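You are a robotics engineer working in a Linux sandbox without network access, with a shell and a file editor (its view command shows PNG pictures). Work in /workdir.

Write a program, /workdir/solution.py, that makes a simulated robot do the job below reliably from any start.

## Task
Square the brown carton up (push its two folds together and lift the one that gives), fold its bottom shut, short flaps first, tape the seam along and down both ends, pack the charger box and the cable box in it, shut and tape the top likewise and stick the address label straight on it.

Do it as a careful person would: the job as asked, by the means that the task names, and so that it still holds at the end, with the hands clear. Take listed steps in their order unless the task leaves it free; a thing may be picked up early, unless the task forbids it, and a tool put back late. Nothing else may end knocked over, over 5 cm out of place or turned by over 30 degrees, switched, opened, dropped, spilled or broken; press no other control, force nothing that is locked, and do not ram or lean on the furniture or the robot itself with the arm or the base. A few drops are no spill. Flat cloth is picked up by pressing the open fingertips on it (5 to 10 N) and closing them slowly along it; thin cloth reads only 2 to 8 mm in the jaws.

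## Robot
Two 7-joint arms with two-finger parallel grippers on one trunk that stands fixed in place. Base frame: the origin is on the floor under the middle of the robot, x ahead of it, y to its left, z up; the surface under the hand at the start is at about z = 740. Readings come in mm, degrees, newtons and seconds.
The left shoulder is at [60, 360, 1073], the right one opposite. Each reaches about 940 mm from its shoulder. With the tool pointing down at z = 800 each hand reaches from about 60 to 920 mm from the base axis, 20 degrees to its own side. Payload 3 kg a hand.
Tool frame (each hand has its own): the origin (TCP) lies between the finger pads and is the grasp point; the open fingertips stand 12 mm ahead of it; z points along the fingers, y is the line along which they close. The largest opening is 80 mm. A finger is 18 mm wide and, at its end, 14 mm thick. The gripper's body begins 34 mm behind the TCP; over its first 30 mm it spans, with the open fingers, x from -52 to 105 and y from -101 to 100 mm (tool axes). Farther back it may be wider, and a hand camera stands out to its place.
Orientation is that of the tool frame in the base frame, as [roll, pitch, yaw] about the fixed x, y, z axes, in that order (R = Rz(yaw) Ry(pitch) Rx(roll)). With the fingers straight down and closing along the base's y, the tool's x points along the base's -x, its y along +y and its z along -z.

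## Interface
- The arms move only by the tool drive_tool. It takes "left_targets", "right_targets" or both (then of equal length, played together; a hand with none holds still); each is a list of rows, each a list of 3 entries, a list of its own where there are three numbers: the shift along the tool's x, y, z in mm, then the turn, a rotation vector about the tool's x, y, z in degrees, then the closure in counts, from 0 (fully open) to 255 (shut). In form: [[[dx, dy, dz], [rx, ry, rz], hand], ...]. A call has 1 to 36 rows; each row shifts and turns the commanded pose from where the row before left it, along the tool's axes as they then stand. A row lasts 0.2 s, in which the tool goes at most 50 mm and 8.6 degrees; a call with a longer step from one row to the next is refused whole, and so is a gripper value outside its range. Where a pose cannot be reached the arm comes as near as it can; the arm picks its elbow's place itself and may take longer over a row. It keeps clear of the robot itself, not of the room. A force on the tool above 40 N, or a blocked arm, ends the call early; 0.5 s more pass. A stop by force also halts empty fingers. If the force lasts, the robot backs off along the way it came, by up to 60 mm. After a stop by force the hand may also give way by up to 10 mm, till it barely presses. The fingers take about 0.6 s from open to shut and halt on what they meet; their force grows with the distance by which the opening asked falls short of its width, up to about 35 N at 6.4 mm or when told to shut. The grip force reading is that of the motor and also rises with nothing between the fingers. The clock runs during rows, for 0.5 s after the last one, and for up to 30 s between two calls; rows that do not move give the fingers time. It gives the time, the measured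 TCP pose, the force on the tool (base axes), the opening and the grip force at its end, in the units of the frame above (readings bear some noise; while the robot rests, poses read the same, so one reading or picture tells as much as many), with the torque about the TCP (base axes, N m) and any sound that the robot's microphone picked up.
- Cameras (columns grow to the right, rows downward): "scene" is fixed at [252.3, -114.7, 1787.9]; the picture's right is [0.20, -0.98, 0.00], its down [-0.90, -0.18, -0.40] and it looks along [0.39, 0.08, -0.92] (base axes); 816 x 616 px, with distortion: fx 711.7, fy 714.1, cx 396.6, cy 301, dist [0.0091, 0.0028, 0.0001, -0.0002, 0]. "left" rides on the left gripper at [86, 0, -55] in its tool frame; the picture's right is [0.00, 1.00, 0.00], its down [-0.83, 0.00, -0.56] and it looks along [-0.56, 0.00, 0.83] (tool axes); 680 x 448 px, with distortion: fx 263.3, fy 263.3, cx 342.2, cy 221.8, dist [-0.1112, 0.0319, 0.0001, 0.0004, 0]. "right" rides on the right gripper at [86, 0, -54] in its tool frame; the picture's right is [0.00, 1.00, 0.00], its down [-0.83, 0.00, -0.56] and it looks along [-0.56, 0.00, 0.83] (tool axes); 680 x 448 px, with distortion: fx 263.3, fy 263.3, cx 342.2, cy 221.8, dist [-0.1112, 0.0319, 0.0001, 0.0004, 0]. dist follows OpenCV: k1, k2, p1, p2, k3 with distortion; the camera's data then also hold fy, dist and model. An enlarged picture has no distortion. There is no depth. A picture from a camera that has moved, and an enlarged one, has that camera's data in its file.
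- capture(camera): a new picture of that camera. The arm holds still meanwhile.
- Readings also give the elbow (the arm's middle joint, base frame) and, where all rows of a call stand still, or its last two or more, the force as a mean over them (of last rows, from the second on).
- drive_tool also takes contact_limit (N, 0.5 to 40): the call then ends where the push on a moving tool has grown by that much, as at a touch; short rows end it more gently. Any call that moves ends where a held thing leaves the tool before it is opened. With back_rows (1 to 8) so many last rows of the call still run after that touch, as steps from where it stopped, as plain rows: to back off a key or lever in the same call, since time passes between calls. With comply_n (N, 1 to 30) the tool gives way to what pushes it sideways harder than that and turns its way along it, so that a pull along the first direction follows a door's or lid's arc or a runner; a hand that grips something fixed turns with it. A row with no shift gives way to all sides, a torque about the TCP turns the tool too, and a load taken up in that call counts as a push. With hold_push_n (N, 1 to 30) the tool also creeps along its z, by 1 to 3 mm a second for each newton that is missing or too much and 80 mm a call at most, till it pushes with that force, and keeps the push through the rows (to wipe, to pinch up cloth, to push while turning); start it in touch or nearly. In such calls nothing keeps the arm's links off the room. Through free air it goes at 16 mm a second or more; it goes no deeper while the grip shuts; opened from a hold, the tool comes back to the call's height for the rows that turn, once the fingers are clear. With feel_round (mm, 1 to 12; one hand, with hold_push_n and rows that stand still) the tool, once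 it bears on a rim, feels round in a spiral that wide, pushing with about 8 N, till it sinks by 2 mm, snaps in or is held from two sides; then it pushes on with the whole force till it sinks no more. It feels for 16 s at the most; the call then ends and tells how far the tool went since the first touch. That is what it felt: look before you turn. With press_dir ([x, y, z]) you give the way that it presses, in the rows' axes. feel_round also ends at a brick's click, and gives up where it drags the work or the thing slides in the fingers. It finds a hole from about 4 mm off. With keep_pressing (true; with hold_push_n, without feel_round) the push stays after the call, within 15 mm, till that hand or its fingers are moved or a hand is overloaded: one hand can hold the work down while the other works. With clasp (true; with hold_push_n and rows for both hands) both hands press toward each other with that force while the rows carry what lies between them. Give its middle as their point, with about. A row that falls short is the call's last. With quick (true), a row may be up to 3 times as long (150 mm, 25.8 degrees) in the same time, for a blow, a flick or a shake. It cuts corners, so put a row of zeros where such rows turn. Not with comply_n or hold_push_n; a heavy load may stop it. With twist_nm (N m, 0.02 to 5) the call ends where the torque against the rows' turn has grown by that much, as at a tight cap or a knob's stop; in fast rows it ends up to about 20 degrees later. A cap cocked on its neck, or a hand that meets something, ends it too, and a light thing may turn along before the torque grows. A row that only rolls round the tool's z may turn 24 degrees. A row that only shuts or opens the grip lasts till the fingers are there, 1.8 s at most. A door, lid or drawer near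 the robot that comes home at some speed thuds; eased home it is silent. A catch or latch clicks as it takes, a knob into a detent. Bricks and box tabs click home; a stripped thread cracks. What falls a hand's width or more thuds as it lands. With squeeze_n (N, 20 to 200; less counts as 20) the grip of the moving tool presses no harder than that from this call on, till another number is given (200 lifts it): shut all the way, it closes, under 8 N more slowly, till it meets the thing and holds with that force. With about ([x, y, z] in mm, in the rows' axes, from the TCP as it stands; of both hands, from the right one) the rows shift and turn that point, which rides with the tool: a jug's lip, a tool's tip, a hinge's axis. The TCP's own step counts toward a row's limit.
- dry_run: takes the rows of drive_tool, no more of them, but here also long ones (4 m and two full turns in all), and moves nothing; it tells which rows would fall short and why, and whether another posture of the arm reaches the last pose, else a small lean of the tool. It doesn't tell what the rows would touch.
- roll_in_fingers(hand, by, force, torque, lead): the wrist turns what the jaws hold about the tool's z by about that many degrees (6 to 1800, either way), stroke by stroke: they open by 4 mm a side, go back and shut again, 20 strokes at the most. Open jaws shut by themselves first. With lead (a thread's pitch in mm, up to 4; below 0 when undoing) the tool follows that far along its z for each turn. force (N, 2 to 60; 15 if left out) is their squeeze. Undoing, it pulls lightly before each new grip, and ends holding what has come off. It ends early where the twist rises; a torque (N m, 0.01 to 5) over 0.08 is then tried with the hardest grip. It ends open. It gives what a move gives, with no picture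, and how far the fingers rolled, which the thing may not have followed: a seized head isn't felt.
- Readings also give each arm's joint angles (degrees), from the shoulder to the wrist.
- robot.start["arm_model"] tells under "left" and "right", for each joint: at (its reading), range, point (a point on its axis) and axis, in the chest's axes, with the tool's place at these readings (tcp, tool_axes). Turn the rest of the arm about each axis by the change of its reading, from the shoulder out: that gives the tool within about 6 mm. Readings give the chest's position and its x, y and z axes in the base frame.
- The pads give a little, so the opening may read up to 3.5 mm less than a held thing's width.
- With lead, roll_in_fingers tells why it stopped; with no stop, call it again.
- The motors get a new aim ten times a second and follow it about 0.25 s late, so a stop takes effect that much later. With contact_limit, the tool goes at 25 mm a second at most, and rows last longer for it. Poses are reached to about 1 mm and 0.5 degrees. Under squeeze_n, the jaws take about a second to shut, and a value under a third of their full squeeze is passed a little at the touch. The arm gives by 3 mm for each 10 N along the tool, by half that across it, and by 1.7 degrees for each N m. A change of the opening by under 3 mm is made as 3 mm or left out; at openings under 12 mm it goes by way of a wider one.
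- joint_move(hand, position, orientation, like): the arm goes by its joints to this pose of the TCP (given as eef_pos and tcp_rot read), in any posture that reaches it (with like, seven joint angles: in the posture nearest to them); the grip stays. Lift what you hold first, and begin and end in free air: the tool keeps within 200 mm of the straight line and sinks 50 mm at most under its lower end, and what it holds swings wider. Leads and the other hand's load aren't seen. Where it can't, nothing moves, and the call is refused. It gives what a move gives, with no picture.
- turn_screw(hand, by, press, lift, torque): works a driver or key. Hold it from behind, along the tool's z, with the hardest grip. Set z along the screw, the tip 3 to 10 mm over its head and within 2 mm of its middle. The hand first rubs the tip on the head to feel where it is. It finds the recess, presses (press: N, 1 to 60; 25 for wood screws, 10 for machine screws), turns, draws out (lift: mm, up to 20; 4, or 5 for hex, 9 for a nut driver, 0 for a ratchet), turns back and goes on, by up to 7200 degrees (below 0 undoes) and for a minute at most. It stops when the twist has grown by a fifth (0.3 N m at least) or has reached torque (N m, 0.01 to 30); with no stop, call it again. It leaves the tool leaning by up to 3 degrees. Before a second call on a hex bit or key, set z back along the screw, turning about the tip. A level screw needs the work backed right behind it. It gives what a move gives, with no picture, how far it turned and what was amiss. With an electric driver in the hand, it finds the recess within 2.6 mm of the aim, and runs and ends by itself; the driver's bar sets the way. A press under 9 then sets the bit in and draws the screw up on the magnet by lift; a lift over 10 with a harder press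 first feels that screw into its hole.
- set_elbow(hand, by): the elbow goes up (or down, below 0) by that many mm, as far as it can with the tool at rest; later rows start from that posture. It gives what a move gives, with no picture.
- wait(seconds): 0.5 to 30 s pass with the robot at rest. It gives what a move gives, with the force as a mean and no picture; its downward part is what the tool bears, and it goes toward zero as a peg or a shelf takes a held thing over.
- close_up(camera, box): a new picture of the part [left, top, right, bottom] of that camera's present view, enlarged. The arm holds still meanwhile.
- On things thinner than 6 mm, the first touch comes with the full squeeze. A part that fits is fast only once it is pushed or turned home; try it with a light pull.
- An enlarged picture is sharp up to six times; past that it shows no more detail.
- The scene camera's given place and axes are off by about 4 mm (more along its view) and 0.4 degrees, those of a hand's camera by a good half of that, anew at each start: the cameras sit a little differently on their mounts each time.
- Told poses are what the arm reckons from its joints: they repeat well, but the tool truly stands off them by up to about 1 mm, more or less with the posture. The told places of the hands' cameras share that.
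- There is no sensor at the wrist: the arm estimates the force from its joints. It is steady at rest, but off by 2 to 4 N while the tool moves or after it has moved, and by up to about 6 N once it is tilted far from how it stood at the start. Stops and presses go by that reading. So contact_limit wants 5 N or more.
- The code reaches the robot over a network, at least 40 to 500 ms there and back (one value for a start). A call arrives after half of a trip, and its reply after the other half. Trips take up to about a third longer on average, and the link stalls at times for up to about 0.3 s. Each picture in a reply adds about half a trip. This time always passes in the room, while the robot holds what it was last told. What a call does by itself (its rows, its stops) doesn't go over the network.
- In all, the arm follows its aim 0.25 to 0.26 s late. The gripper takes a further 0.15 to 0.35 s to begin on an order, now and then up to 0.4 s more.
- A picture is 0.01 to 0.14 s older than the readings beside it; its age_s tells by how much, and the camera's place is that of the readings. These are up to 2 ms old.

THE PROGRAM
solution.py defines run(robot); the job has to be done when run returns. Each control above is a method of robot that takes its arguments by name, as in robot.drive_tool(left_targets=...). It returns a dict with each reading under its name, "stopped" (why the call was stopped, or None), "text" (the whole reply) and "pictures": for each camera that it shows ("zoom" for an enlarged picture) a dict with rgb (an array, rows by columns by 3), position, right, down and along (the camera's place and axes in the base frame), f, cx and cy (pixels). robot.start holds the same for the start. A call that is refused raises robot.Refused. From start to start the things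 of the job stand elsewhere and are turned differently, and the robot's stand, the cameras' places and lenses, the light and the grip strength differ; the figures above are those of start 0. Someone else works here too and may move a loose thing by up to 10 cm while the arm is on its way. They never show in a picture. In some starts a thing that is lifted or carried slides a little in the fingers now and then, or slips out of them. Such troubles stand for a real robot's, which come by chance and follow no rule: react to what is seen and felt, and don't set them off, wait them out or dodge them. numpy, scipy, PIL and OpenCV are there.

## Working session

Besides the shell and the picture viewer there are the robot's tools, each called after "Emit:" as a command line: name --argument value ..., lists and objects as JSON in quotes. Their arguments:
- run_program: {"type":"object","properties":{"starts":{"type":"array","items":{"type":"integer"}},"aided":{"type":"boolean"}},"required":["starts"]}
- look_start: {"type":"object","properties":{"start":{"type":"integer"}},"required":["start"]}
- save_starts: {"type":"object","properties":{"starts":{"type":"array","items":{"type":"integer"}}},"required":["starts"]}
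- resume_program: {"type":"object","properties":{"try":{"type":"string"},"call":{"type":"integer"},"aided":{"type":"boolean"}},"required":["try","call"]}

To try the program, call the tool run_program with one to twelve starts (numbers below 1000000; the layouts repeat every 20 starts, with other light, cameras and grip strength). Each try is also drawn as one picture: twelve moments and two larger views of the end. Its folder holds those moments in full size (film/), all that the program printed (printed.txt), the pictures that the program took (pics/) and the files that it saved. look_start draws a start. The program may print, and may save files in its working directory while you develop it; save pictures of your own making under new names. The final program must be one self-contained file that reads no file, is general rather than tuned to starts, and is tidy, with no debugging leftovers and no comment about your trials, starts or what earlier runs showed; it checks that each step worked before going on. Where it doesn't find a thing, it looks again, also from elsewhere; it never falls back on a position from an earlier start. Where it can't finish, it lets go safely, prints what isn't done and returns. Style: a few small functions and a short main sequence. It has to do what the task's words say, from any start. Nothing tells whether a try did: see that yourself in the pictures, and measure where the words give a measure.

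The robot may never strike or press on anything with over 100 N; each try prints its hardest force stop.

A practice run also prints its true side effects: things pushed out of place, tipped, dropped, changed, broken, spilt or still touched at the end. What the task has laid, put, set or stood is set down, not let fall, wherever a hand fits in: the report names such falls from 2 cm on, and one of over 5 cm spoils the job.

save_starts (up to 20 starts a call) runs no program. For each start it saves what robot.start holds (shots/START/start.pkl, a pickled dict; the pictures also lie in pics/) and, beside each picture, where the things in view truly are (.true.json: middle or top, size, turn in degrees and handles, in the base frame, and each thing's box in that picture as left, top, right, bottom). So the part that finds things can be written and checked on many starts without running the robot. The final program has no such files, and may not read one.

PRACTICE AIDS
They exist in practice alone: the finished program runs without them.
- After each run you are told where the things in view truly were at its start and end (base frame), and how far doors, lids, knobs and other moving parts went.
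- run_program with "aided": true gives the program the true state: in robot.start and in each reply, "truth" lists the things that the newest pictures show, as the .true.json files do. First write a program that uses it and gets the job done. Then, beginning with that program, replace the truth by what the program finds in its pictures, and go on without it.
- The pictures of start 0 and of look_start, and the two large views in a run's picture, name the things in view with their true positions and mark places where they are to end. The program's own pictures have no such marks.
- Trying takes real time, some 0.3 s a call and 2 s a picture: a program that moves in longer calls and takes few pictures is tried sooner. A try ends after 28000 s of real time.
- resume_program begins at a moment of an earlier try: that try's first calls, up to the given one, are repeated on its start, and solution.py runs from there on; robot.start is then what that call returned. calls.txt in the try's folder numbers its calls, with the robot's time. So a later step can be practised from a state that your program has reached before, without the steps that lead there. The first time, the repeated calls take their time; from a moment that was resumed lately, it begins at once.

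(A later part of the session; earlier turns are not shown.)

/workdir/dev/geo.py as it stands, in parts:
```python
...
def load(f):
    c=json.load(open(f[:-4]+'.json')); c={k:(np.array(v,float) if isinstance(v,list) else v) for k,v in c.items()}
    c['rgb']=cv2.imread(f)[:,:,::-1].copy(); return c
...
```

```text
truly, at the start (base frame, mm): brown carton middle [657.0, -209.0, 742.0], turned -108.0 degrees; charger box middle [616.0, 23.0, 758.0], turned 47.0 degrees; brown carton inside top [614.0, -195.0, 813.0], turned -108.0 degrees; cable box middle [456.0, 166.0, 753.0], turned 154.0 degrees; address label middle [795.0, 62.0, 815.0], turned -104.0 degrees; brown carton back bottom flap middle [531.0, -314.0, 751.0], turned to 0.0 degrees (shut 90.0, open 0.0); brown carton back wall middle [613.0, -341.0, 751.0], turned to 178.0 degrees (shut 90.0, open 0.0); brown carton right bottom flap middle [525.0, -344.0, 744.0], turned to -0.0 degrees (shut 90.0, open 0.0); brown carton right wall middle [603.0, -370.0, 744.0], turned to 2.0 degrees (shut 90.0, open 0.0); brown carton front bottom flap middle [575.0, -181.0, 742.0], turned to 0.0 degrees (shut 90.0, open 0.0); brown carton left bottom flap middle [588.0, -154.0, 748.0], turned to 0.0 degrees (shut 90.0, open 0.0); brown carton back top flap middle [695.0, -368.0, 751.0], turned to 0.0 degrees (shut 90.0, open 0.0); brown carton left wall middle [666.0, -180.0, 748.0], turned to 2.0 degrees (shut 90.0, open 0.0); label feeder middle [820.0, 56.0, 777.0], turned -104.0 degrees; brown carton right top flap middle [682.0, -396.0, 744.0], turned to -0.0 degrees (shut 90.0, open 0.0); brown carton front top flap middle [739.0, -236.0, 742.0], turned to 0.0 degrees (shut 90.0, open 0.0)
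truly, at the end (base frame, mm): brown carton middle [497.0, -57.0, 792.0], turned -6.0 degrees; address label middle [491.0, -109.0, 845.0], turned -95.0 degrees; brown carton back top flap middle [488.0, -165.0, 843.0], turned to 90.3 degrees (shut 90.0, open 0.0); brown carton back wall middle [484.0, -201.0, 792.0], turned to 91.0 degrees (shut 90.0, open 0.0); brown carton left top flap middle [425.0, -122.0, 839.0], turned to 90.6 degrees (shut 90.0, open 0.0); brown carton right top flap middle [556.0, -136.0, 839.0], turned to 90.0 degrees (shut 90.0, open 0.0); brown carton front top flap middle [493.0, -93.0, 843.0], turned to 90.3 degrees (shut 90.0, open 0.0); brown carton left wall middle [389.0, -119.0, 792.0], turned to 89.0 degrees (shut 90.0, open 0.0); brown carton right wall middle [592.0, -139.0, 792.0], turned to 89.0 degrees (shut 90.0, open 0.0); brown carton back bottom flap middle [488.0, -165.0, 742.0], turned to 90.0 degrees (shut 90.0, open 0.0)
truly, parts that move: brown carton back bottom flap turns from 90 (shut) to 0 (open) degrees: 0 at the start, -61.6 to 90.8 on the way, 90 at the end; brown carton back wall turns from 90 (shut) to 0 (open) degrees: 178 at the start, 45 to 178 on the way, 91 at the end; brown carton right bottom flap turns from 90 (shut) to 0 (open) degrees: -0 at the start, -0 to 155.2 on the way, 89.7 at the end; brown carton right wall turns from 90 (shut) to 0 (open) degrees: 2 at the start, 2 to 135 on the way, 89 at the end; brown carton front bottom flap turns from 90 (shut) to 0 (open) degrees: 0 at the start, -58 to 90.7 on the way, 90 at the end; brown carton left bottom flap turns from 90 (shut) to 0 (open) degrees: 0 at the start, 0 to 154.3 on the way, 89.7 at the end; brown carton back top flap turns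 from 90 (shut) to 0 (open) degrees: 0 at the start, -56.5 to 90.7 on the way, 90.3 at the end; brown carton left wall turns from 90 (shut) to 0 (open) degrees: 2 at the start, 2 to 135 on the way, 89 at the end
shut_and_tape: the "gun" thing is no longer where it was
The carton is packed, taped and labelled.

start 444: the program ran to its end; ended at 1075 s after 487 calls; force stops 1, the hardest at 40 N; side effects: none; picture: runs/075_start444/film.png
truly, at the start (base frame, mm): brown carton middle [517.0, -236.0, 742.0], turned -34.0 degrees; charger box middle [738.0, -102.0, 758.0], turned -131.0 degrees; brown carton inside top [493.0, -274.0, 813.0], turned -34.0 degrees; cable box middle [573.0, 122.0, 753.0], turned -129.0 degrees; address label middle [810.0, 75.0, 815.0], turned -72.0 degrees; brown carton left bottom flap middle [447.0, -289.0, 748.0], turned to 0.0 degrees (shut 90.0, open 0.0); brown carton front bottom flap middle [470.0, -308.0, 742.0], turned to 0.0 degrees (shut 90.0, open 0.0); brown carton left wall middle [492.0, -220.0, 748.0], turned to 2.0 degrees (shut 90.0, open 0.0); brown carton back bottom flap middle [586.0, -386.0, 751.0], turned to 0.0 degrees (shut 90.0, open 0.0); brown carton right bottom flap middle [614.0, -399.0, 744.0], turned to -0.0 degrees (shut 90.0, open 0.0); brown carton back wall middle [634.0, -314.0, 751.0], turned to 178.0 degrees (shut 90.0, open 0.0); brown carton left top flap middle [538.0, -151.0, 748.0], turned to 0.0 degrees (shut 90.0, open 0.0); brown carton front top flap middle [565.0, -164.0, 742.0], turned to 0.0 degrees (shut 90.0, open 0.0); label feeder middle [834.0, 83.0, 777.0], turned -72.0 degrees; brown carton back top flap middle [682.0, -242.0, 751.0], turned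 to 0.0 degrees (shut 90.0, open 0.0); red tape gun middle [579.0, -603.0, 769.0], turned 37.0 degrees
truly, at the end (base frame, mm): brown carton middle [488.0, -57.0, 792.0], turned -1.0 degrees; address label middle [503.0, -108.0, 845.0], turned -91.0 degrees; brown carton back top flap middle [490.0, -165.0, 843.0], turned to 90.3 degrees (shut 90.0, open 0.0); brown carton back wall middle [489.0, -201.0, 792.0], turned to 91.8 degrees (shut 90.0, open 0.0); brown carton left top flap middle [422.0, -127.0, 839.0], turned to 90.0 degrees (shut 90.0, open 0.0); brown carton right top flap middle [555.0, -131.0, 839.0], turned to 90.0 degrees (shut 90.0, open 0.0); brown carton front top flap middle [487.0, -93.0, 843.0], turned to 90.3 degrees (shut 90.0, open 0.0); brown carton left wall middle [387.0, -127.0, 792.0], turned to 88.2 degrees (shut 90.0, open 0.0); red tape gun middle [592.0, -579.0, 769.0], turned 40.0 degrees; brown carton back bottom flap middle [490.0, -165.0, 742.0], turned to 90.0 degrees (shut 90.0, open 0.0); brown carton right wall middle [590.0, -131.0, 792.0], turned to 88.2 degrees (shut 90.0, open 0.0)
truly, parts that move: brown carton left bottom flap turns from 90 (shut) to 0 (open) degrees: 0 at the start, 0 to 150.5 on the way, 89.7 at the end; brown carton front bottom flap turns from 90 (shut) to 0 (open) degrees: 0 at the start, -59.3 to 90.4 on the way, 90 at the end; brown carton left wall turns from 90 (shut) to 0 (open) degrees: 2 at the start, 2 to 135 on the way, 88.2 at the end; brown carton back bottom flap turns from 90 (shut) to 0 (open) degrees: 0 at the start, -58.2 to 90.4 on the way, 90 at the end; brown carton right bottom flap turns from 90 (shut) to 0 (open) degrees: -0 at the start, -0 to 155.5 on the way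, 89.7 at the end; brown carton back wall turns from 90 (shut) to 0 (open) degrees: 178 at the start, 45 to 178 on the way, 91.8 at the end; brown carton left top flap turns from 90 (shut) to 0 (open) degrees: 0 at the start, -24.5 to 153.2 on the way, 90 at the end; brown carton front top flap turns from 90 (shut) to 0 (open) degrees: 0 at the start, -59.7 to 90.4 on the way, 90.3 at the end
shut_and_tape: the tape gun has slipped in the jaws
The carton is packed, taped and labelled.

start 445: the program ran to its end; ended at 952 s after 419 calls; force stops 0; side effects: none; picture: runs/075_start445/film.png
truly, at the start (base frame, mm): brown carton middle [612.0, -93.0, 742.0], turned -103.0 degrees; charger box middle [717.0, 146.0, 758.0], turned 157.0 degrees; brown carton inside top [568.0, -83.0, 813.0], turned -103.0 degrees; cable box middle [605.0, 235.0, 753.0], turned -81.0 degrees; address label middle [857.0, 233.0, 815.0], turned -69.0 degrees; brown carton back wall middle [580.0, -229.0, 751.0], turned to 178.0 degrees (shut 90.0, open 0.0); brown carton back bottom flap middle [496.0, -210.0, 751.0], turned to 0.0 degrees (shut 90.0, open 0.0); brown carton right wall middle [573.0, -259.0, 744.0], turned to 2.0 degrees (shut 90.0, open 0.0); brown carton right bottom flap middle [493.0, -240.0, 744.0], turned to -0.0 degrees (shut 90.0, open 0.0); brown carton back top flap middle [664.0, -248.0, 751.0], turned to 0.0 degrees (shut 90.0, open 0.0); brown carton front bottom flap middle [528.0, -73.0, 742.0], turned to 0.0 degrees (shut 90.0, open 0.0); brown carton left wall middle [619.0, -63.0, 748.0], turned to 2.0 degrees (shut 90.0, open 0.0); brown carton left bottom flap middle [538.0, -45.0, 748.0], turned to 0.0 degrees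 (shut 90.0, open 0.0); brown carton right top flap middle [654.0, -277.0, 744.0], turned to -0.0 degrees (shut 90.0, open 0.0); brown carton front top flap middle [696.0, -112.0, 742.0], turned to 0.0 degrees (shut 90.0, open 0.0); brown carton left top flap middle [699.0, -82.0, 748.0], turned to 0.0 degrees (shut 90.0, open 0.0)
truly, at the end (base frame, mm): brown carton middle [498.0, -58.0, 792.0], turned -6.0 degrees; address label middle [505.0, -108.0, 845.0], turned -95.0 degrees; brown carton back top flap middle [491.0, -166.0, 843.0], turned to 90.3 degrees (shut 90.0, open 0.0); brown carton back wall middle [487.0, -201.0, 792.0], turned to 91.7 degrees (shut 90.0, open 0.0); brown carton left top flap middle [427.0, -122.0, 839.0], turned to 90.0 degrees (shut 90.0, open 0.0); brown carton right top flap middle [558.0, -138.0, 839.0], turned to 90.0 degrees (shut 90.0, open 0.0); brown carton front top flap middle [494.0, -94.0, 843.0], turned to 90.3 degrees (shut 90.0, open 0.0); brown carton left wall middle [391.0, -120.0, 792.0], turned to 88.3 degrees (shut 90.0, open 0.0); brown carton right wall middle [594.0, -140.0, 792.0], turned to 88.3 degrees (shut 90.0, open 0.0)
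truly, parts that move: brown carton back wall turns from 90 (shut) to 0 (open) degrees: 178 at the start, 45 to 178 on the way, 91.7 at the end; brown carton back bottom flap turns from 90 (shut) to 0 (open) degrees: 0 at the start, -58.6 to 90.6 on the way, 90 at the end; brown carton right wall turns from 90 (shut) to 0 (open) degrees: 2 at the start, 2 to 135 on the way, 88.3 at the end; brown carton right bottom flap turns from 90 (shut) to 0 (open) degrees: -0 at the start, -0 to 153.8 on the way, 89.7 at the end; brown carton back top flap turns from 90 (shut) to 0 (open) degrees: 0 at the start, -60.4 to 90.6 on the way, 90.3 at the end; brown carton front bottom flap turns from 90 (shut) to 0 (open) degrees: 0 at the start, -61.1 to 90 on the way, 90 at the end; brown carton left wall turns from 90 (shut) to 0 (open) degrees: 2 at the start, 2 to 135 on the way, 88.3 at the end; brown carton left bottom flap turns from 90 (shut) to 0 (open) degrees: 0 at the start, 0 to 155.8 on the way, 89.7 at the end
The carton is packed, taped and labelled.

start 446: the program ran to its end; ended at 1034 s after 447 calls; force stops 0; side effects: none; picture: runs/075_start446/film.png
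truly, at the start (base frame, mm): brown carton middle [509.0, -193.0, 742.0], turned 154.0 degrees; charger box middle [702.0, -45.0, 758.0], turned 81.0 degrees; brown carton inside top [528.0, -153.0, 813.0], turned 154.0 degrees; cable box middle [649.0, 147.0, 753.0], turned -76.0 degrees; address label middle [798.0, 146.0, 815.0], turned -70.0 degrees; label feeder middle [823.0, 154.0, 777.0], turned -70.0 degrees; brown carton left wall middle [536.0, -206.0, 748.0], turned to 2.0 degrees (shut 90.0, open 0.0); brown carton left top flap middle [500.0, -280.0, 748.0], turned to 0.0 degrees (shut 90.0, open 0.0); brown carton left bottom flap middle [571.0, -132.0, 748.0], turned to 0.0 degrees (shut 90.0, open 0.0); brown carton front top flap middle [471.0, -271.0, 742.0], turned to 0.0 degrees (shut 90.0, open 0.0); brown carton front bottom flap middle [546.0, -115.0, 742.0], turned to 0.0 degrees (shut 90.0, open 0.0); brown carton back wall middle [382.0, -133.0, 751.0], turned to 178.0 degrees (shut 90.0, open 0.0); brown carton back top flap middle [345.0, -211.0, 751.0], turned to 0.0 degrees (shut 90.0, open 0.0); brown carton back bottom flap middle [420.0, -55.0, 751.0], turned to 0.0 degrees (shut 90.0, open 0.0); brown carton right top flap middle [320.0, -194.0, 744.0], turned to -0.0 degrees (shut 90.0, open 0.0); leaflet middle [939.0, -210.0, 873.0], turned -90.0 degrees
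truly, at the end (base frame, mm): brown carton middle [490.0, -60.0, 792.0], turned -2.0 degrees; address label middle [501.0, -113.0, 845.0], turned -92.0 degrees; brown carton back top flap middle [492.0, -168.0, 843.0], turned to 90.2 degrees (shut 90.0, open 0.0); brown carton back wall middle [491.0, -203.0, 792.0], turned to 92.7 degrees (shut 90.0, open 0.0); brown carton left top flap middle [424.0, -128.0, 839.0], turned to 89.9 degrees (shut 90.0, open 0.0); brown carton right top flap middle [556.0, -135.0, 839.0], turned to 89.9 degrees (shut 90.0, open 0.0); brown carton front top flap middle [488.0, -95.0, 843.0], turned to 90.3 degrees (shut 90.0, open 0.0); brown carton left wall middle [388.0, -128.0, 792.0], turned to 87.3 degrees (shut 90.0, open 0.0); brown carton back bottom flap middle [492.0, -168.0, 742.0], turned to 90.0 degrees (shut 90.0, open 0.0); brown carton right wall middle [592.0, -135.0, 792.0], turned to 87.3 degrees (shut 90.0, open 0.0)
truly, parts that move: brown carton left wall turns from 90 (shut) to 0 (open) degrees: 2 at the start, 2 to 135 on the way, 87.3 at the end; brown carton left top flap turns from 90 (shut) to 0 (open) degrees: 0 at the start, -24.1 to 152.6 on the way, 89.9 at the end; brown carton left bottom flap turns from 90 (shut) to 0 (open) degrees: 0 at the start, 0 to 155.1 on the way, 89.7 at the end; brown carton front top flap turns from 90 (shut) to 0 (open) degrees: 0 at the start, -59.9 to 90.4 on the way, 90.3 at the end; brown carton front bottom flap turns from 90 (shut) to 0 (open) degrees: 0 at the start, -62.3 to 90.3 on the way, 90 at the end; brown carton back wall turns from 90 (shut) to 0 (open) degrees: 178 at the start, 45 to 178 on the way, 92.7 at the end; brown carton back top flap turns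 from 90 (shut) to 0 (open) degrees: 0 at the start, -52.5 to 90.4 on the way, 90.2 at the end; brown carton back bottom flap turns from 90 (shut) to 0 (open) degrees: 0 at the start, -58.1 to 90.4 on the way, 90 at the end
The carton is packed, taped and labelled.

start 447: the program ran to its end; ended at 2364 s after 974 calls; force stops 2, the hardest at 40 N; side effects: none; picture: runs/075_start447/film.png
truly, at the start (base frame, mm): brown carton middle [620.0, -263.0, 742.0], turned -101.0 degrees; charger box middle [544.0, -63.0, 758.0], turned 44.0 degrees; brown carton inside top [576.0, -255.0, 813.0], turned -101.0 degrees; cable box middle [656.0, 88.0, 753.0], turned 119.0 degrees; address label middle [804.0, 49.0, 815.0], turned -93.0 degrees; brown carton back bottom flap middle [508.0, -383.0, 751.0], turned to 0.0 degrees (shut 90.0, open 0.0); brown carton right bottom flap middle [506.0, -414.0, 744.0], turned to -0.0 degrees (shut 90.0, open 0.0); brown carton front bottom flap middle [535.0, -246.0, 742.0], turned to 0.0 degrees (shut 90.0, open 0.0); brown carton left bottom flap middle [545.0, -218.0, 748.0], turned to 0.0 degrees (shut 90.0, open 0.0); brown carton back wall middle [592.0, -400.0, 751.0], turned to 178.0 degrees (shut 90.0, open 0.0); brown carton right wall middle [587.0, -430.0, 744.0], turned to 2.0 degrees (shut 90.0, open 0.0); brown carton left wall middle [626.0, -234.0, 748.0], turned to 2.0 degrees (shut 90.0, open 0.0); brown carton back top flap middle [677.0, -417.0, 751.0], turned to 0.0 degrees (shut 90.0, open 0.0); brown carton right top flap middle [667.0, -446.0, 744.0], turned to -0.0 degrees (shut 90.0, open 0.0); brown carton front top flap middle [705.0, -280.0, 742.0], turned to 0.0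 degrees (shut 90.0, open 0.0); brown carton left top flap middle [707.0, -250.0, 748.0], turned to 0.0 degrees (shut 90.0, open 0.0)
truly, at the end (base frame, mm): brown carton middle [493.0, -58.0, 792.0], turned -3.0 degrees; address label middle [506.0, -108.0, 845.0], turned -93.0 degrees; brown carton back top flap middle [491.0, -166.0, 843.0], turned to 90.2 degrees (shut 90.0, open 0.0); brown carton back wall middle [488.0, -202.0, 792.0], turned to 91.9 degrees (shut 90.0, open 0.0); brown carton left top flap middle [424.0, -125.0, 839.0], turned to 90.3 degrees (shut 90.0, open 0.0); brown carton right top flap middle [556.0, -135.0, 839.0], turned to 89.9 degrees (shut 90.0, open 0.0); brown carton front top flap middle [490.0, -94.0, 843.0], turned to 90.2 degrees (shut 90.0, open 0.0); brown carton left wall middle [389.0, -124.0, 792.0], turned to 88.1 degrees (shut 90.0, open 0.0); brown carton back bottom flap middle [491.0, -166.0, 742.0], turned to 90.0 degrees (shut 90.0, open 0.0); brown carton right wall middle [592.0, -137.0, 792.0], turned to 88.1 degrees (shut 90.0, open 0.0)
truly, parts that move: brown carton back bottom flap turns from 90 (shut) to 0 (open) degrees: 0 at the start, -58.3 to 90.5 on the way, 90 at the end; brown carton right bottom flap turns from 90 (shut) to 0 (open) degrees: -0 at the start, -0 to 156.3 on the way, 89.7 at the end; brown carton front bottom flap turns from 90 (shut) to 0 (open) degrees: 0 at the start, -60 to 90.4 on the way, 90 at the end; brown carton left bottom flap turns from 90 (shut) to 0 (open) degrees: 0 at the start, 0 to 153.3 on the way, 89.7 at the end; brown carton back wall turns from 90 (shut) to 0 (open) degrees: 178 at the start, 45 to 178 on the way, 91.9 at the end; brown carton right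 wall turns from 90 (shut) to 0 (open) degrees: 2 at the start, 2 to 135 on the way, 88.1 at the end; brown carton left wall turns from 90 (shut) to 0 (open) degrees: 2 at the start, 2 to 135 on the way, 88.1 at the end; brown carton back top flap turns from 90 (shut) to 0 (open) degrees: 0 at the start, -54.9 to 90.6 on the way, 90.2 at the end
park_box: the fingers do not get round the cable box
shut_and_tape: stopped in row 26 (right hand): the held thing left the tool; the commanded pose is now the measured one
shut_and_tape: the tape does not cover the seam and both ends
pack_box: stopped in row 4 (left hand): the held thing left the tool; the commanded pose is now the measured one
shut_and_tape: stopped in row 3 (right hand): the held thing left the tool; the commanded pose is now the measured one
shut_and_tape: the tape does not cover the seam and both ends
shut_and_tape: the tape gun has slipped in the jaws
shut_and_tape: the tape gun has slipped in the jaws
shut_and_tape: the tape does not cover the seam and both ends
The carton is packed, taped and labelled.

start 448: the program ran to its end; ended at 1080 s after 420 calls; force stops 0; side effects: none; picture: runs/075_start448/film.png
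truly, at the start (base frame, mm): brown carton middle [704.0, -132.0, 742.0], turned -79.0 degrees; charger box middle [671.0, 39.0, 758.0], turned -14.0 degrees; brown carton inside top [660.0, -141.0, 813.0], turned -79.0 degrees; cable box middle [580.0, 174.0, 753.0], turned 94.0 degrees; address label middle [802.0, 161.0, 815.0], turned -90.0 degrees; brown carton back bottom flap middle [647.0, -286.0, 751.0], turned to 0.0 degrees (shut 90.0, open 0.0); brown carton right bottom flap middle [656.0, -315.0, 744.0], turned to -0.0 degrees (shut 90.0, open 0.0); brown carton front bottom flap middle [619.0, -149.0, 742.0], turned to 0.0 degrees (shut 90.0, open 0.0); brown carton back wall middle [731.0, -269.0, 751.0], turned to 178.0 degrees (shut 90.0, open 0.0); brown carton left bottom flap middle [617.0, -119.0, 748.0], turned to 0.0 degrees (shut 90.0, open 0.0); brown carton right wall middle [737.0, -299.0, 744.0], turned to 2.0 degrees (shut 90.0, open 0.0); brown carton left wall middle [698.0, -102.0, 748.0], turned to 2.0 degrees (shut 90.0, open 0.0); brown carton back top flap middle [816.0, -252.0, 751.0], turned to 0.0 degrees (shut 90.0, open 0.0); brown carton right top flap middle [818.0, -282.0, 744.0], turned to -0.0 degrees (shut 90.0, open 0.0); red tape gun middle [639.0, -507.0, 769.0], turned 30.0 degrees; brown carton front top flap middle [788.0, -115.0, 742.0], turned to 0.0 degrees (shut 90.0, open 0.0)
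truly, at the end (base frame, mm): brown carton middle [492.0, -57.0, 792.0], turned -2.0 degrees; address label middle [501.0, -106.0, 845.0], turned -92.0 degrees; brown carton back top flap middle [494.0, -165.0, 843.0], turned to 90.2 degrees (shut 90.0, open 0.0); brown carton left top flap middle [426.0, -126.0, 839.0], turned to 90.0 degrees (shut 90.0, open 0.0); brown carton back wall middle [493.0, -201.0, 792.0], turned to 91.9 degrees (shut 90.0, open 0.0); brown carton right top flap middle [559.0, -132.0, 839.0], turned to 90.0 degrees (shut 90.0, open 0.0); brown carton front top flap middle [491.0, -93.0, 843.0], turned to 90.3 degrees (shut 90.0, open 0.0); brown carton left wall middle [391.0, -126.0, 792.0], turned to 88.1 degrees (shut 90.0, open 0.0); red tape gun middle [657.0, -494.0, 769.0], turned 32.0 degrees; brown carton right wall middle [594.0, -132.0, 792.0], turned to 88.1 degrees (shut 90.0, open 0.0)
truly, parts that move: brown carton back bottom flap turns from 90 (shut) to 0 (open) degrees: 0 at the start, -54.3 to 90.5 on the way, 90 at the end; brown carton right bottom flap turns from 90 (shut) to 0 (open) degrees: -0 at the start, -0 to 157.3 on the way, 89.7 at the end; brown carton front bottom flap turns from 90 (shut) to 0 (open) degrees: 0 at the start, -65.6 to 90.4 on the way, 90 at the end; brown carton back wall turns from 90 (shut) to 0 (open) degrees: 178 at the start, 45 to 178 on the way, 91.9 at the end; brown carton left bottom flap turns from 90 (shut) to 0 (open) degrees: 0 at the start, 0 to 151.3 on the way, 89.7 at the end; brown carton right wall turns from 90 (shut) to 0 (open) degrees: 2 at the start, 2 to 135 on the way, 88.1 at the end; brown carton left wall turns from 90 (shut) to 0 (open) degrees: 2 at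 the start, 2 to 135 on the way, 88.1 at the end; brown carton back top flap turns from 90 (shut) to 0 (open) degrees: 0 at the start, -52.6 to 90.5 on the way, 90.2 at the end
The carton is packed, taped and labelled.

start 449: the program ran to its end; ended at 1026 s after 467 calls; force stops 0; side effects: none; picture: runs/075_start449/film.png
truly, at the start (base frame, mm): brown carton middle [564.0, -154.0, 742.0], turned -123.0 degrees; charger box middle [603.0, 125.0, 758.0], turned 133.0 degrees; brown carton inside top [527.0, -130.0, 813.0], turned -123.0 degrees; cable box middle [490.0, 240.0, 753.0], turned -102.0 degrees; address label middle [748.0, 83.0, 815.0], turned -93.0 degrees; brown carton back wall middle [489.0, -271.0, 751.0], turned to 178.0 degrees (shut 90.0, open 0.0); brown carton back bottom flap middle [416.0, -225.0, 751.0], turned to 0.0 degrees (shut 90.0, open 0.0); brown carton right wall middle [473.0, -297.0, 744.0], turned to 2.0 degrees (shut 90.0, open 0.0); brown carton right bottom flap middle [403.0, -252.0, 744.0], turned to -0.0 degrees (shut 90.0, open 0.0); brown carton back top flap middle [562.0, -318.0, 751.0], turned to 0.0 degrees (shut 90.0, open 0.0); brown carton right top flap middle [542.0, -341.0, 744.0], turned to -0.0 degrees (shut 90.0, open 0.0); brown carton front bottom flap middle [492.0, -107.0, 742.0], turned to 0.0 degrees (shut 90.0, open 0.0); brown carton left wall middle [581.0, -128.0, 748.0], turned to 2.0 degrees (shut 90.0, open 0.0); brown carton left bottom flap middle [511.0, -84.0, 748.0], turned to 0.0 degrees (shut 90.0, open 0.0); brown carton front top flap middle [637.0, -200.0, 742.0], turned to 0.0 degrees (shut 90.0, open 0.0); brown carton left top flap middle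 [650.0, -173.0, 748.0], turned to 0.0 degrees (shut 90.0, open 0.0)
truly, at the end (base frame, mm): brown carton middle [493.0, -56.0, 792.0], turned -2.0 degrees; address label middle [508.0, -107.0, 845.0], turned -92.0 degrees; brown carton back top flap middle [493.0, -164.0, 843.0], turned to 90.2 degrees (shut 90.0, open 0.0); brown carton back wall middle [492.0, -199.0, 792.0], turned to 92.1 degrees (shut 90.0, open 0.0); brown carton left top flap middle [426.0, -123.0, 839.0], turned to 89.9 degrees (shut 90.0, open 0.0); brown carton right top flap middle [559.0, -131.0, 839.0], turned to 89.9 degrees (shut 90.0, open 0.0); brown carton front top flap middle [492.0, -91.0, 843.0], turned to 90.3 degrees (shut 90.0, open 0.0); brown carton left wall middle [391.0, -123.0, 792.0], turned to 87.9 degrees (shut 90.0, open 0.0); red tape gun middle [660.0, -467.0, 769.0], turned 16.0 degrees; brown carton back bottom flap middle [493.0, -164.0, 742.0], turned to 90.0 degrees (shut 90.0, open 0.0); brown carton right wall middle [594.0, -132.0, 792.0], turned to 87.9 degrees (shut 90.0, open 0.0)
truly, parts that move: brown carton back wall turns from 90 (shut) to 0 (open) degrees: 178 at the start, 45 to 178 on the way, 92.1 at the end; brown carton back bottom flap turns from 90 (shut) to 0 (open) degrees: 0 at the start, -60.8 to 90.5 on the way, 90 at the end; brown carton right wall turns from 90 (shut) to 0 (open) degrees: 2 at the start, 2 to 135 on the way, 87.9 at the end; brown carton right bottom flap turns from 90 (shut) to 0 (open) degrees: -0 at the start, -0 to 156 on the way, 89.7 at the end; brown carton back top flap turns from 90 (shut) to 0 (open) degrees: 0 at the start, -55.6 to 90.5 on the way, 90.2 at the end; brown carton right top flap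 turns from 90 (shut) to 0 (open) degrees: -0 at the start, -24.1 to 153.3 on the way, 89.9 at the end; brown carton front bottom flap turns from 90 (shut) to 0 (open) degrees: 0 at the start, -58.8 to 90.4 on the way, 90 at the end; brown carton left wall turns from 90 (shut) to 0 (open) degrees: 2 at the start, 2 to 135 on the way, 87.9 at the end
shut_and_tape: stopped in row 11 (right hand): the held thing left the tool; the commanded pose is now the measured one
pack_box: the fingers do not get round the charger box
The carton is packed, taped and labelled.

start 450: the program ran to its end; ended at 997 s after 419 calls; force stops 0; side effects: none; picture: runs/075_start450/film.png
truly, at the start (base frame, mm): charger box middle [675.0, 171.0, 758.0], turned -16.0 degrees; brown carton inside top [616.0, -31.0, 813.0], turned -139.0 degrees; cable box middle [578.0, 282.0, 753.0], turned -177.0 degrees; address label middle [801.0, 230.0, 815.0], turned -70.0 degrees; brown carton left top flap middle [722.0, -107.0, 748.0], turned to 0.0 degrees (shut 90.0, open 0.0); brown carton front top flap middle [702.0, -129.0, 742.0], turned to 0.0 degrees (shut 90.0, open 0.0); brown carton left wall middle [668.0, -44.0, 748.0], turned to 2.0 degrees (shut 90.0, open 0.0); brown carton back top flap middle [596.0, -221.0, 751.0], turned to 0.0 degrees (shut 90.0, open 0.0); brown carton back wall middle [540.0, -156.0, 751.0], turned to 178.0 degrees (shut 90.0, open 0.0); brown carton right top flap middle [571.0, -238.0, 744.0], turned to -0.0 degrees (shut 90.0, open 0.0); brown carton right wall middle [517.0, -176.0, 744.0], turned to 2.0 degrees (shut 90.0, open 0.0); brown carton left bottom flap middle [613.0, 18.0, 748.0], turned to 0.0 degrees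 (shut 90.0, open 0.0); leaflet middle [920.0, -152.0, 873.0], turned -91.0 degrees; brown carton front bottom flap middle [588.0, 1.0, 742.0], turned to 0.0 degrees (shut 90.0, open 0.0); brown carton back bottom flap middle [483.0, -91.0, 751.0], turned to 0.0 degrees (shut 90.0, open 0.0); brown carton right bottom flap middle [463.0, -114.0, 744.0], turned to -0.0 degrees (shut 90.0, open 0.0)
truly, at the end (base frame, mm): brown carton middle [507.0, -58.0, 792.0], turned -4.0 degrees; address label middle [519.0, -109.0, 845.0], turned -95.0 degrees; brown carton back top flap middle [502.0, -165.0, 843.0], turned to 90.3 degrees (shut 90.0, open 0.0); brown carton back wall middle [499.0, -201.0, 792.0], turned to 91.1 degrees (shut 90.0, open 0.0); brown carton left top flap middle [437.0, -124.0, 839.0], turned to 90.5 degrees (shut 90.0, open 0.0); red tape gun middle [582.0, -420.0, 769.0], turned 34.0 degrees; brown carton right top flap middle [569.0, -134.0, 839.0], turned to 90.0 degrees (shut 90.0, open 0.0); brown carton front top flap middle [505.0, -93.0, 843.0], turned to 90.1 degrees (shut 90.0, open 0.0); brown carton left wall middle [402.0, -122.0, 792.0], turned to 88.9 degrees (shut 90.0, open 0.0); brown carton right wall middle [605.0, -137.0, 792.0], turned to 88.9 degrees (shut 90.0, open 0.0)
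truly, parts that move: brown carton left top flap turns from 90 (shut) to 0 (open) degrees: 0 at the start, -25.4 to 157.3 on the way, 90.5 at the end; brown carton front top flap turns from 90 (shut) to 0 (open) degrees: 0 at the start, -59.6 to 90.3 on the way, 90.1 at the end; brown carton left wall turns from 90 (shut) to 0 (open) degrees: 2 at the start, 2 to 135 on the way, 88.9 at the end; brown carton back top flap turns from 90 (shut) to 0 (open) degrees: 0 at the start, -53.2 to 90.5 on the way, 90.3 at the end; brown carton back wall turns from 90 (shut) to 0 (open) degrees: 178 at the start, 45 to 178 on the way, 91.1 at the end; brown carton right top flap turns from 90 (shut) to 0 (open) degrees: -0 at the start, -24.7 to 150.8 on the way, 90 at the end; brown carton right wall turns from 90 (shut) to 0 (open) degrees: 2 at the start, 2 to 135 on the way, 88.9 at the end; brown carton left bottom flap turns from 90 (shut) to 0 (open) degrees: 0 at the start, 0 to 150.4 on the way, 89.7 at the end
stick_label: stopped in row 8 (left hand): the held thing left the tool; the commanded pose is now the measured one
The carton is packed, taped and labelled.

start 451: the program ran to its end; ended at 1162 s after 481 calls; force stops 0; side effects: none; picture: runs/075_start451/film.png
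truly, at the start (base frame, mm): brown carton middle [664.0, -197.0, 742.0], turned -103.0 degrees; charger box middle [524.0, 29.0, 758.0], turned -130.0 degrees; brown carton inside top [621.0, -187.0, 813.0], turned -103.0 degrees; cable box middle [668.0, -18.0, 753.0], turned 81.0 degrees; address label middle [700.0, 161.0, 815.0], turned -116.0 degrees; label feeder middle [723.0, 149.0, 777.0], turned -116.0 degrees; brown carton back bottom flap middle [548.0, -313.0, 751.0], turned to 0.0 degrees (shut 90.0, open 0.0); brown carton right bottom flap middle [545.0, -344.0, 744.0], turned to -0.0 degrees (shut 90.0, open 0.0); brown carton back wall middle [632.0, -333.0, 751.0], turned to 178.0 degrees (shut 90.0, open 0.0); brown carton front bottom flap middle [580.0, -177.0, 742.0], turned to 0.0 degrees (shut 90.0, open 0.0); brown carton right wall middle [625.0, -363.0, 744.0], turned to 2.0 degrees (shut 90.0, open 0.0); brown carton left bottom flap middle [591.0, -149.0, 748.0], turned to 0.0 degrees (shut 90.0, open 0.0); brown carton left wall middle [671.0, -168.0, 748.0], turned to 2.0 degrees (shut 90.0, open 0.0); brown carton back top flap middle [716.0, -353.0, 751.0], turned to 0.0 degrees (shut 90.0, open 0.0); brown carton right top flap middle [705.0, -382.0, 744.0], turned to -0.0 degrees (shut 90.0, open 0.0)
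truly, at the end (base frame, mm): brown carton middle [488.0, -58.0, 792.0], turned -2.0 degrees; address label middle [498.0, -106.0, 845.0], turned -92.0 degrees; brown carton back top flap middle [490.0, -166.0, 843.0], turned to 90.2 degrees (shut 90.0, open 0.0); brown carton back wall middle [489.0, -202.0, 792.0], turned to 92.7 degrees (shut 90.0, open 0.0); brown carton left top flap middle [422.0, -126.0, 839.0], turned to 89.9 degrees (shut 90.0, open 0.0); brown carton right top flap middle [554.0, -134.0, 839.0], turned to 89.9 degrees (shut 90.0, open 0.0); brown carton front top flap middle [487.0, -93.0, 843.0], turned to 90.2 degrees (shut 90.0, open 0.0); brown carton left wall middle [387.0, -126.0, 792.0], turned to 87.3 degrees (shut 90.0, open 0.0); brown carton right wall middle [590.0, -134.0, 792.0], turned to 87.3 degrees (shut 90.0, open 0.0)
truly, parts that move: brown carton back bottom flap turns from 90 (shut) to 0 (open) degrees: 0 at the start, -57.4 to 90.4 on the way, 90 at the end; brown carton right bottom flap turns from 90 (shut) to 0 (open) degrees: -0 at the start, -0 to 155.6 on the way, 89.7 at the end; brown carton back wall turns from 90 (shut) to 0 (open) degrees: 178 at the start, 45 to 178 on the way, 92.7 at the end; brown carton front bottom flap turns from 90 (shut) to 0 (open) degrees: 0 at the start, -60.3 to 90.4 on the way, 90 at the end; brown carton right wall turns from 90 (shut) to 0 (open) degrees: 2 at the start, 2 to 135 on the way, 87.3 at the end; brown carton left bottom flap turns from 90 (shut) to 0 (open) degrees: 0 at the start, 0 to 155.8 on the way, 89.7 at the end; brown carton left wall turns from 90 (shut) to 0 (open) degrees: 2 at the start, 2 to 135 on the way, 87.3 at the end; brown carton back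 top flap turns from 90 (shut) to 0 (open) degrees: 0 at the start, -56.4 to 90.4 on the way, 90.2 at the end
shut_and_tape: stopped in row 8 (right hand): the held thing left the tool; the commanded pose is now the measured one
The carton is packed, taped and labelled.
```

```bash
ls /workdir/runs/075_start447/film; cat /workdir/dev/t37.py
```

```text
00_0s.png
01_60s.png
02_127s.png
03_207s.png
04_338s.png
05_528s.png
06_812s.png
07_1011s.png
08_1246s.png
09_1535s.png
10_1994s.png
11_2364s.png
from vtest import *
ims=[]
for f in sys.argv[1:]:
    r,n=f.split(':'); d=pickle.load(open(glob.glob(f'/workdir/runs/{r}*/look_{int(n):03d}.pkl')[0],'rb'))
    im=cv2.resize(d['pic']['rgb'][60:300,220:460,::-1],None,fx=1.6,fy=1.6,interpolation=cv2.INTER_CUBIC); cv2.putText(im,f[-7:],(5,20),0,.7,(0,0,255),2); ims.append(im)
ims+=[0*ims[0]]*(-len(ims)%4)
cv2.imwrite('/workdir/pics/m.png',np.vstack([np.hstack(ims[i:i+4]) for i in range(0,len(ims),4)]))
```

View /workdir/runs/075_start447/film.png

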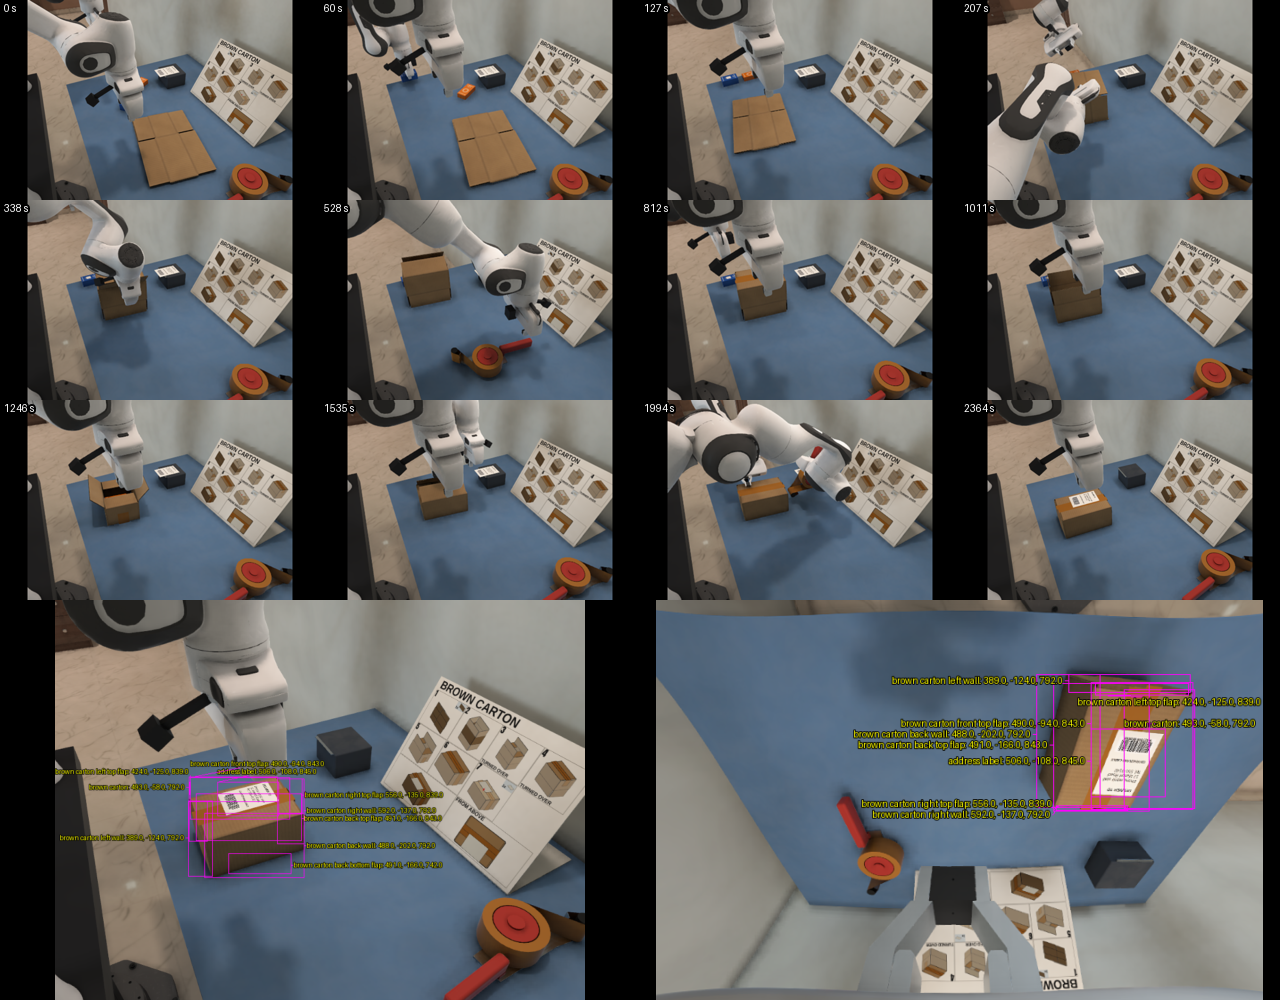

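```bash
cd /workdir/dev; cat /workdir/runs/075_start440/pics/002_left.json; echo; cat > t46.py <<'E'
"""per run: bottom tape (2 views), packed, top tape (2 views), label -- from the clean program's own pictures"""
import sys,glob,json,cv2,numpy as np
rows=[]
for r in sys.argv[1:]:
    r=glob.glob(f'/workdir/runs/{r}')[0]
    P=[(int(f.split('/')[-1].split('_')[0]),f,json.load(open(f))) for f in glob.glob(r+'/pics/*_left.json')]; P.sort(key=lambda p:p[0])
    def tape(z): return [p for p in P if abs(p[2]['position'][2]-z)<6 and abs(p[2]['along'][2]+0.83)<0.01 and abs(p[2]['along'][1])<0.03 and abs(p[2]['position'][1]+30)<70][-2:]
    b,t=tape(1084),tape(1017)
    inside=[p for p in P if b and t and b[1][0]<p[0]<t[0][0] and 1040<p[2]['position'][2]<1110 and abs(p[2]['position'][1]+40)<160 and p[2]['position'][0]<470]
    ims=[]
    for p,box in [(q,(235,70,450,285)) for q in b]+[(inside[-1],(260,60,425,225))]*bool(inside)+[(q,(235,70,450,285)) for q in t]+[(P[-1],(222,20,462,260))]:
        im=cv2.imread(p[1][:-4]+'png')[box[1]:box[3],box[0]:box[2]]; im=cv2.resize(im,(250,250),interpolation=cv2.INTER_CUBIC); cv2.putText(im,f'{r[-3:]}:{p[0]}',(3,16),0,.55,(0,0,255),2); ims.append(im)
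    ims+=[np.zeros((250,250,3),np.uint8)]*(6-len(ims)); rows.append(np.hstack(ims))
cv2.imwrite('/workdir/pics/m.png',np.vstack(rows))
E
python t46.py 075_start44{0,1,2,3,4,5}
```

```text
{"position": [455.6, 109.6, 1247.3], "right": [0.0035, 1.0, 0.0007], "down": [0.818, -0.0033, 0.5752], "along": [0.5752, -0.0015, -0.818], "f": 263.3, "cx": 342.2, "cy": 221.8, "fy": 263.3, "dist": [-0.1112, 0.0319, 0.0001, 0.0004, 0], "model": "radial", "age_s": 0.118}
```

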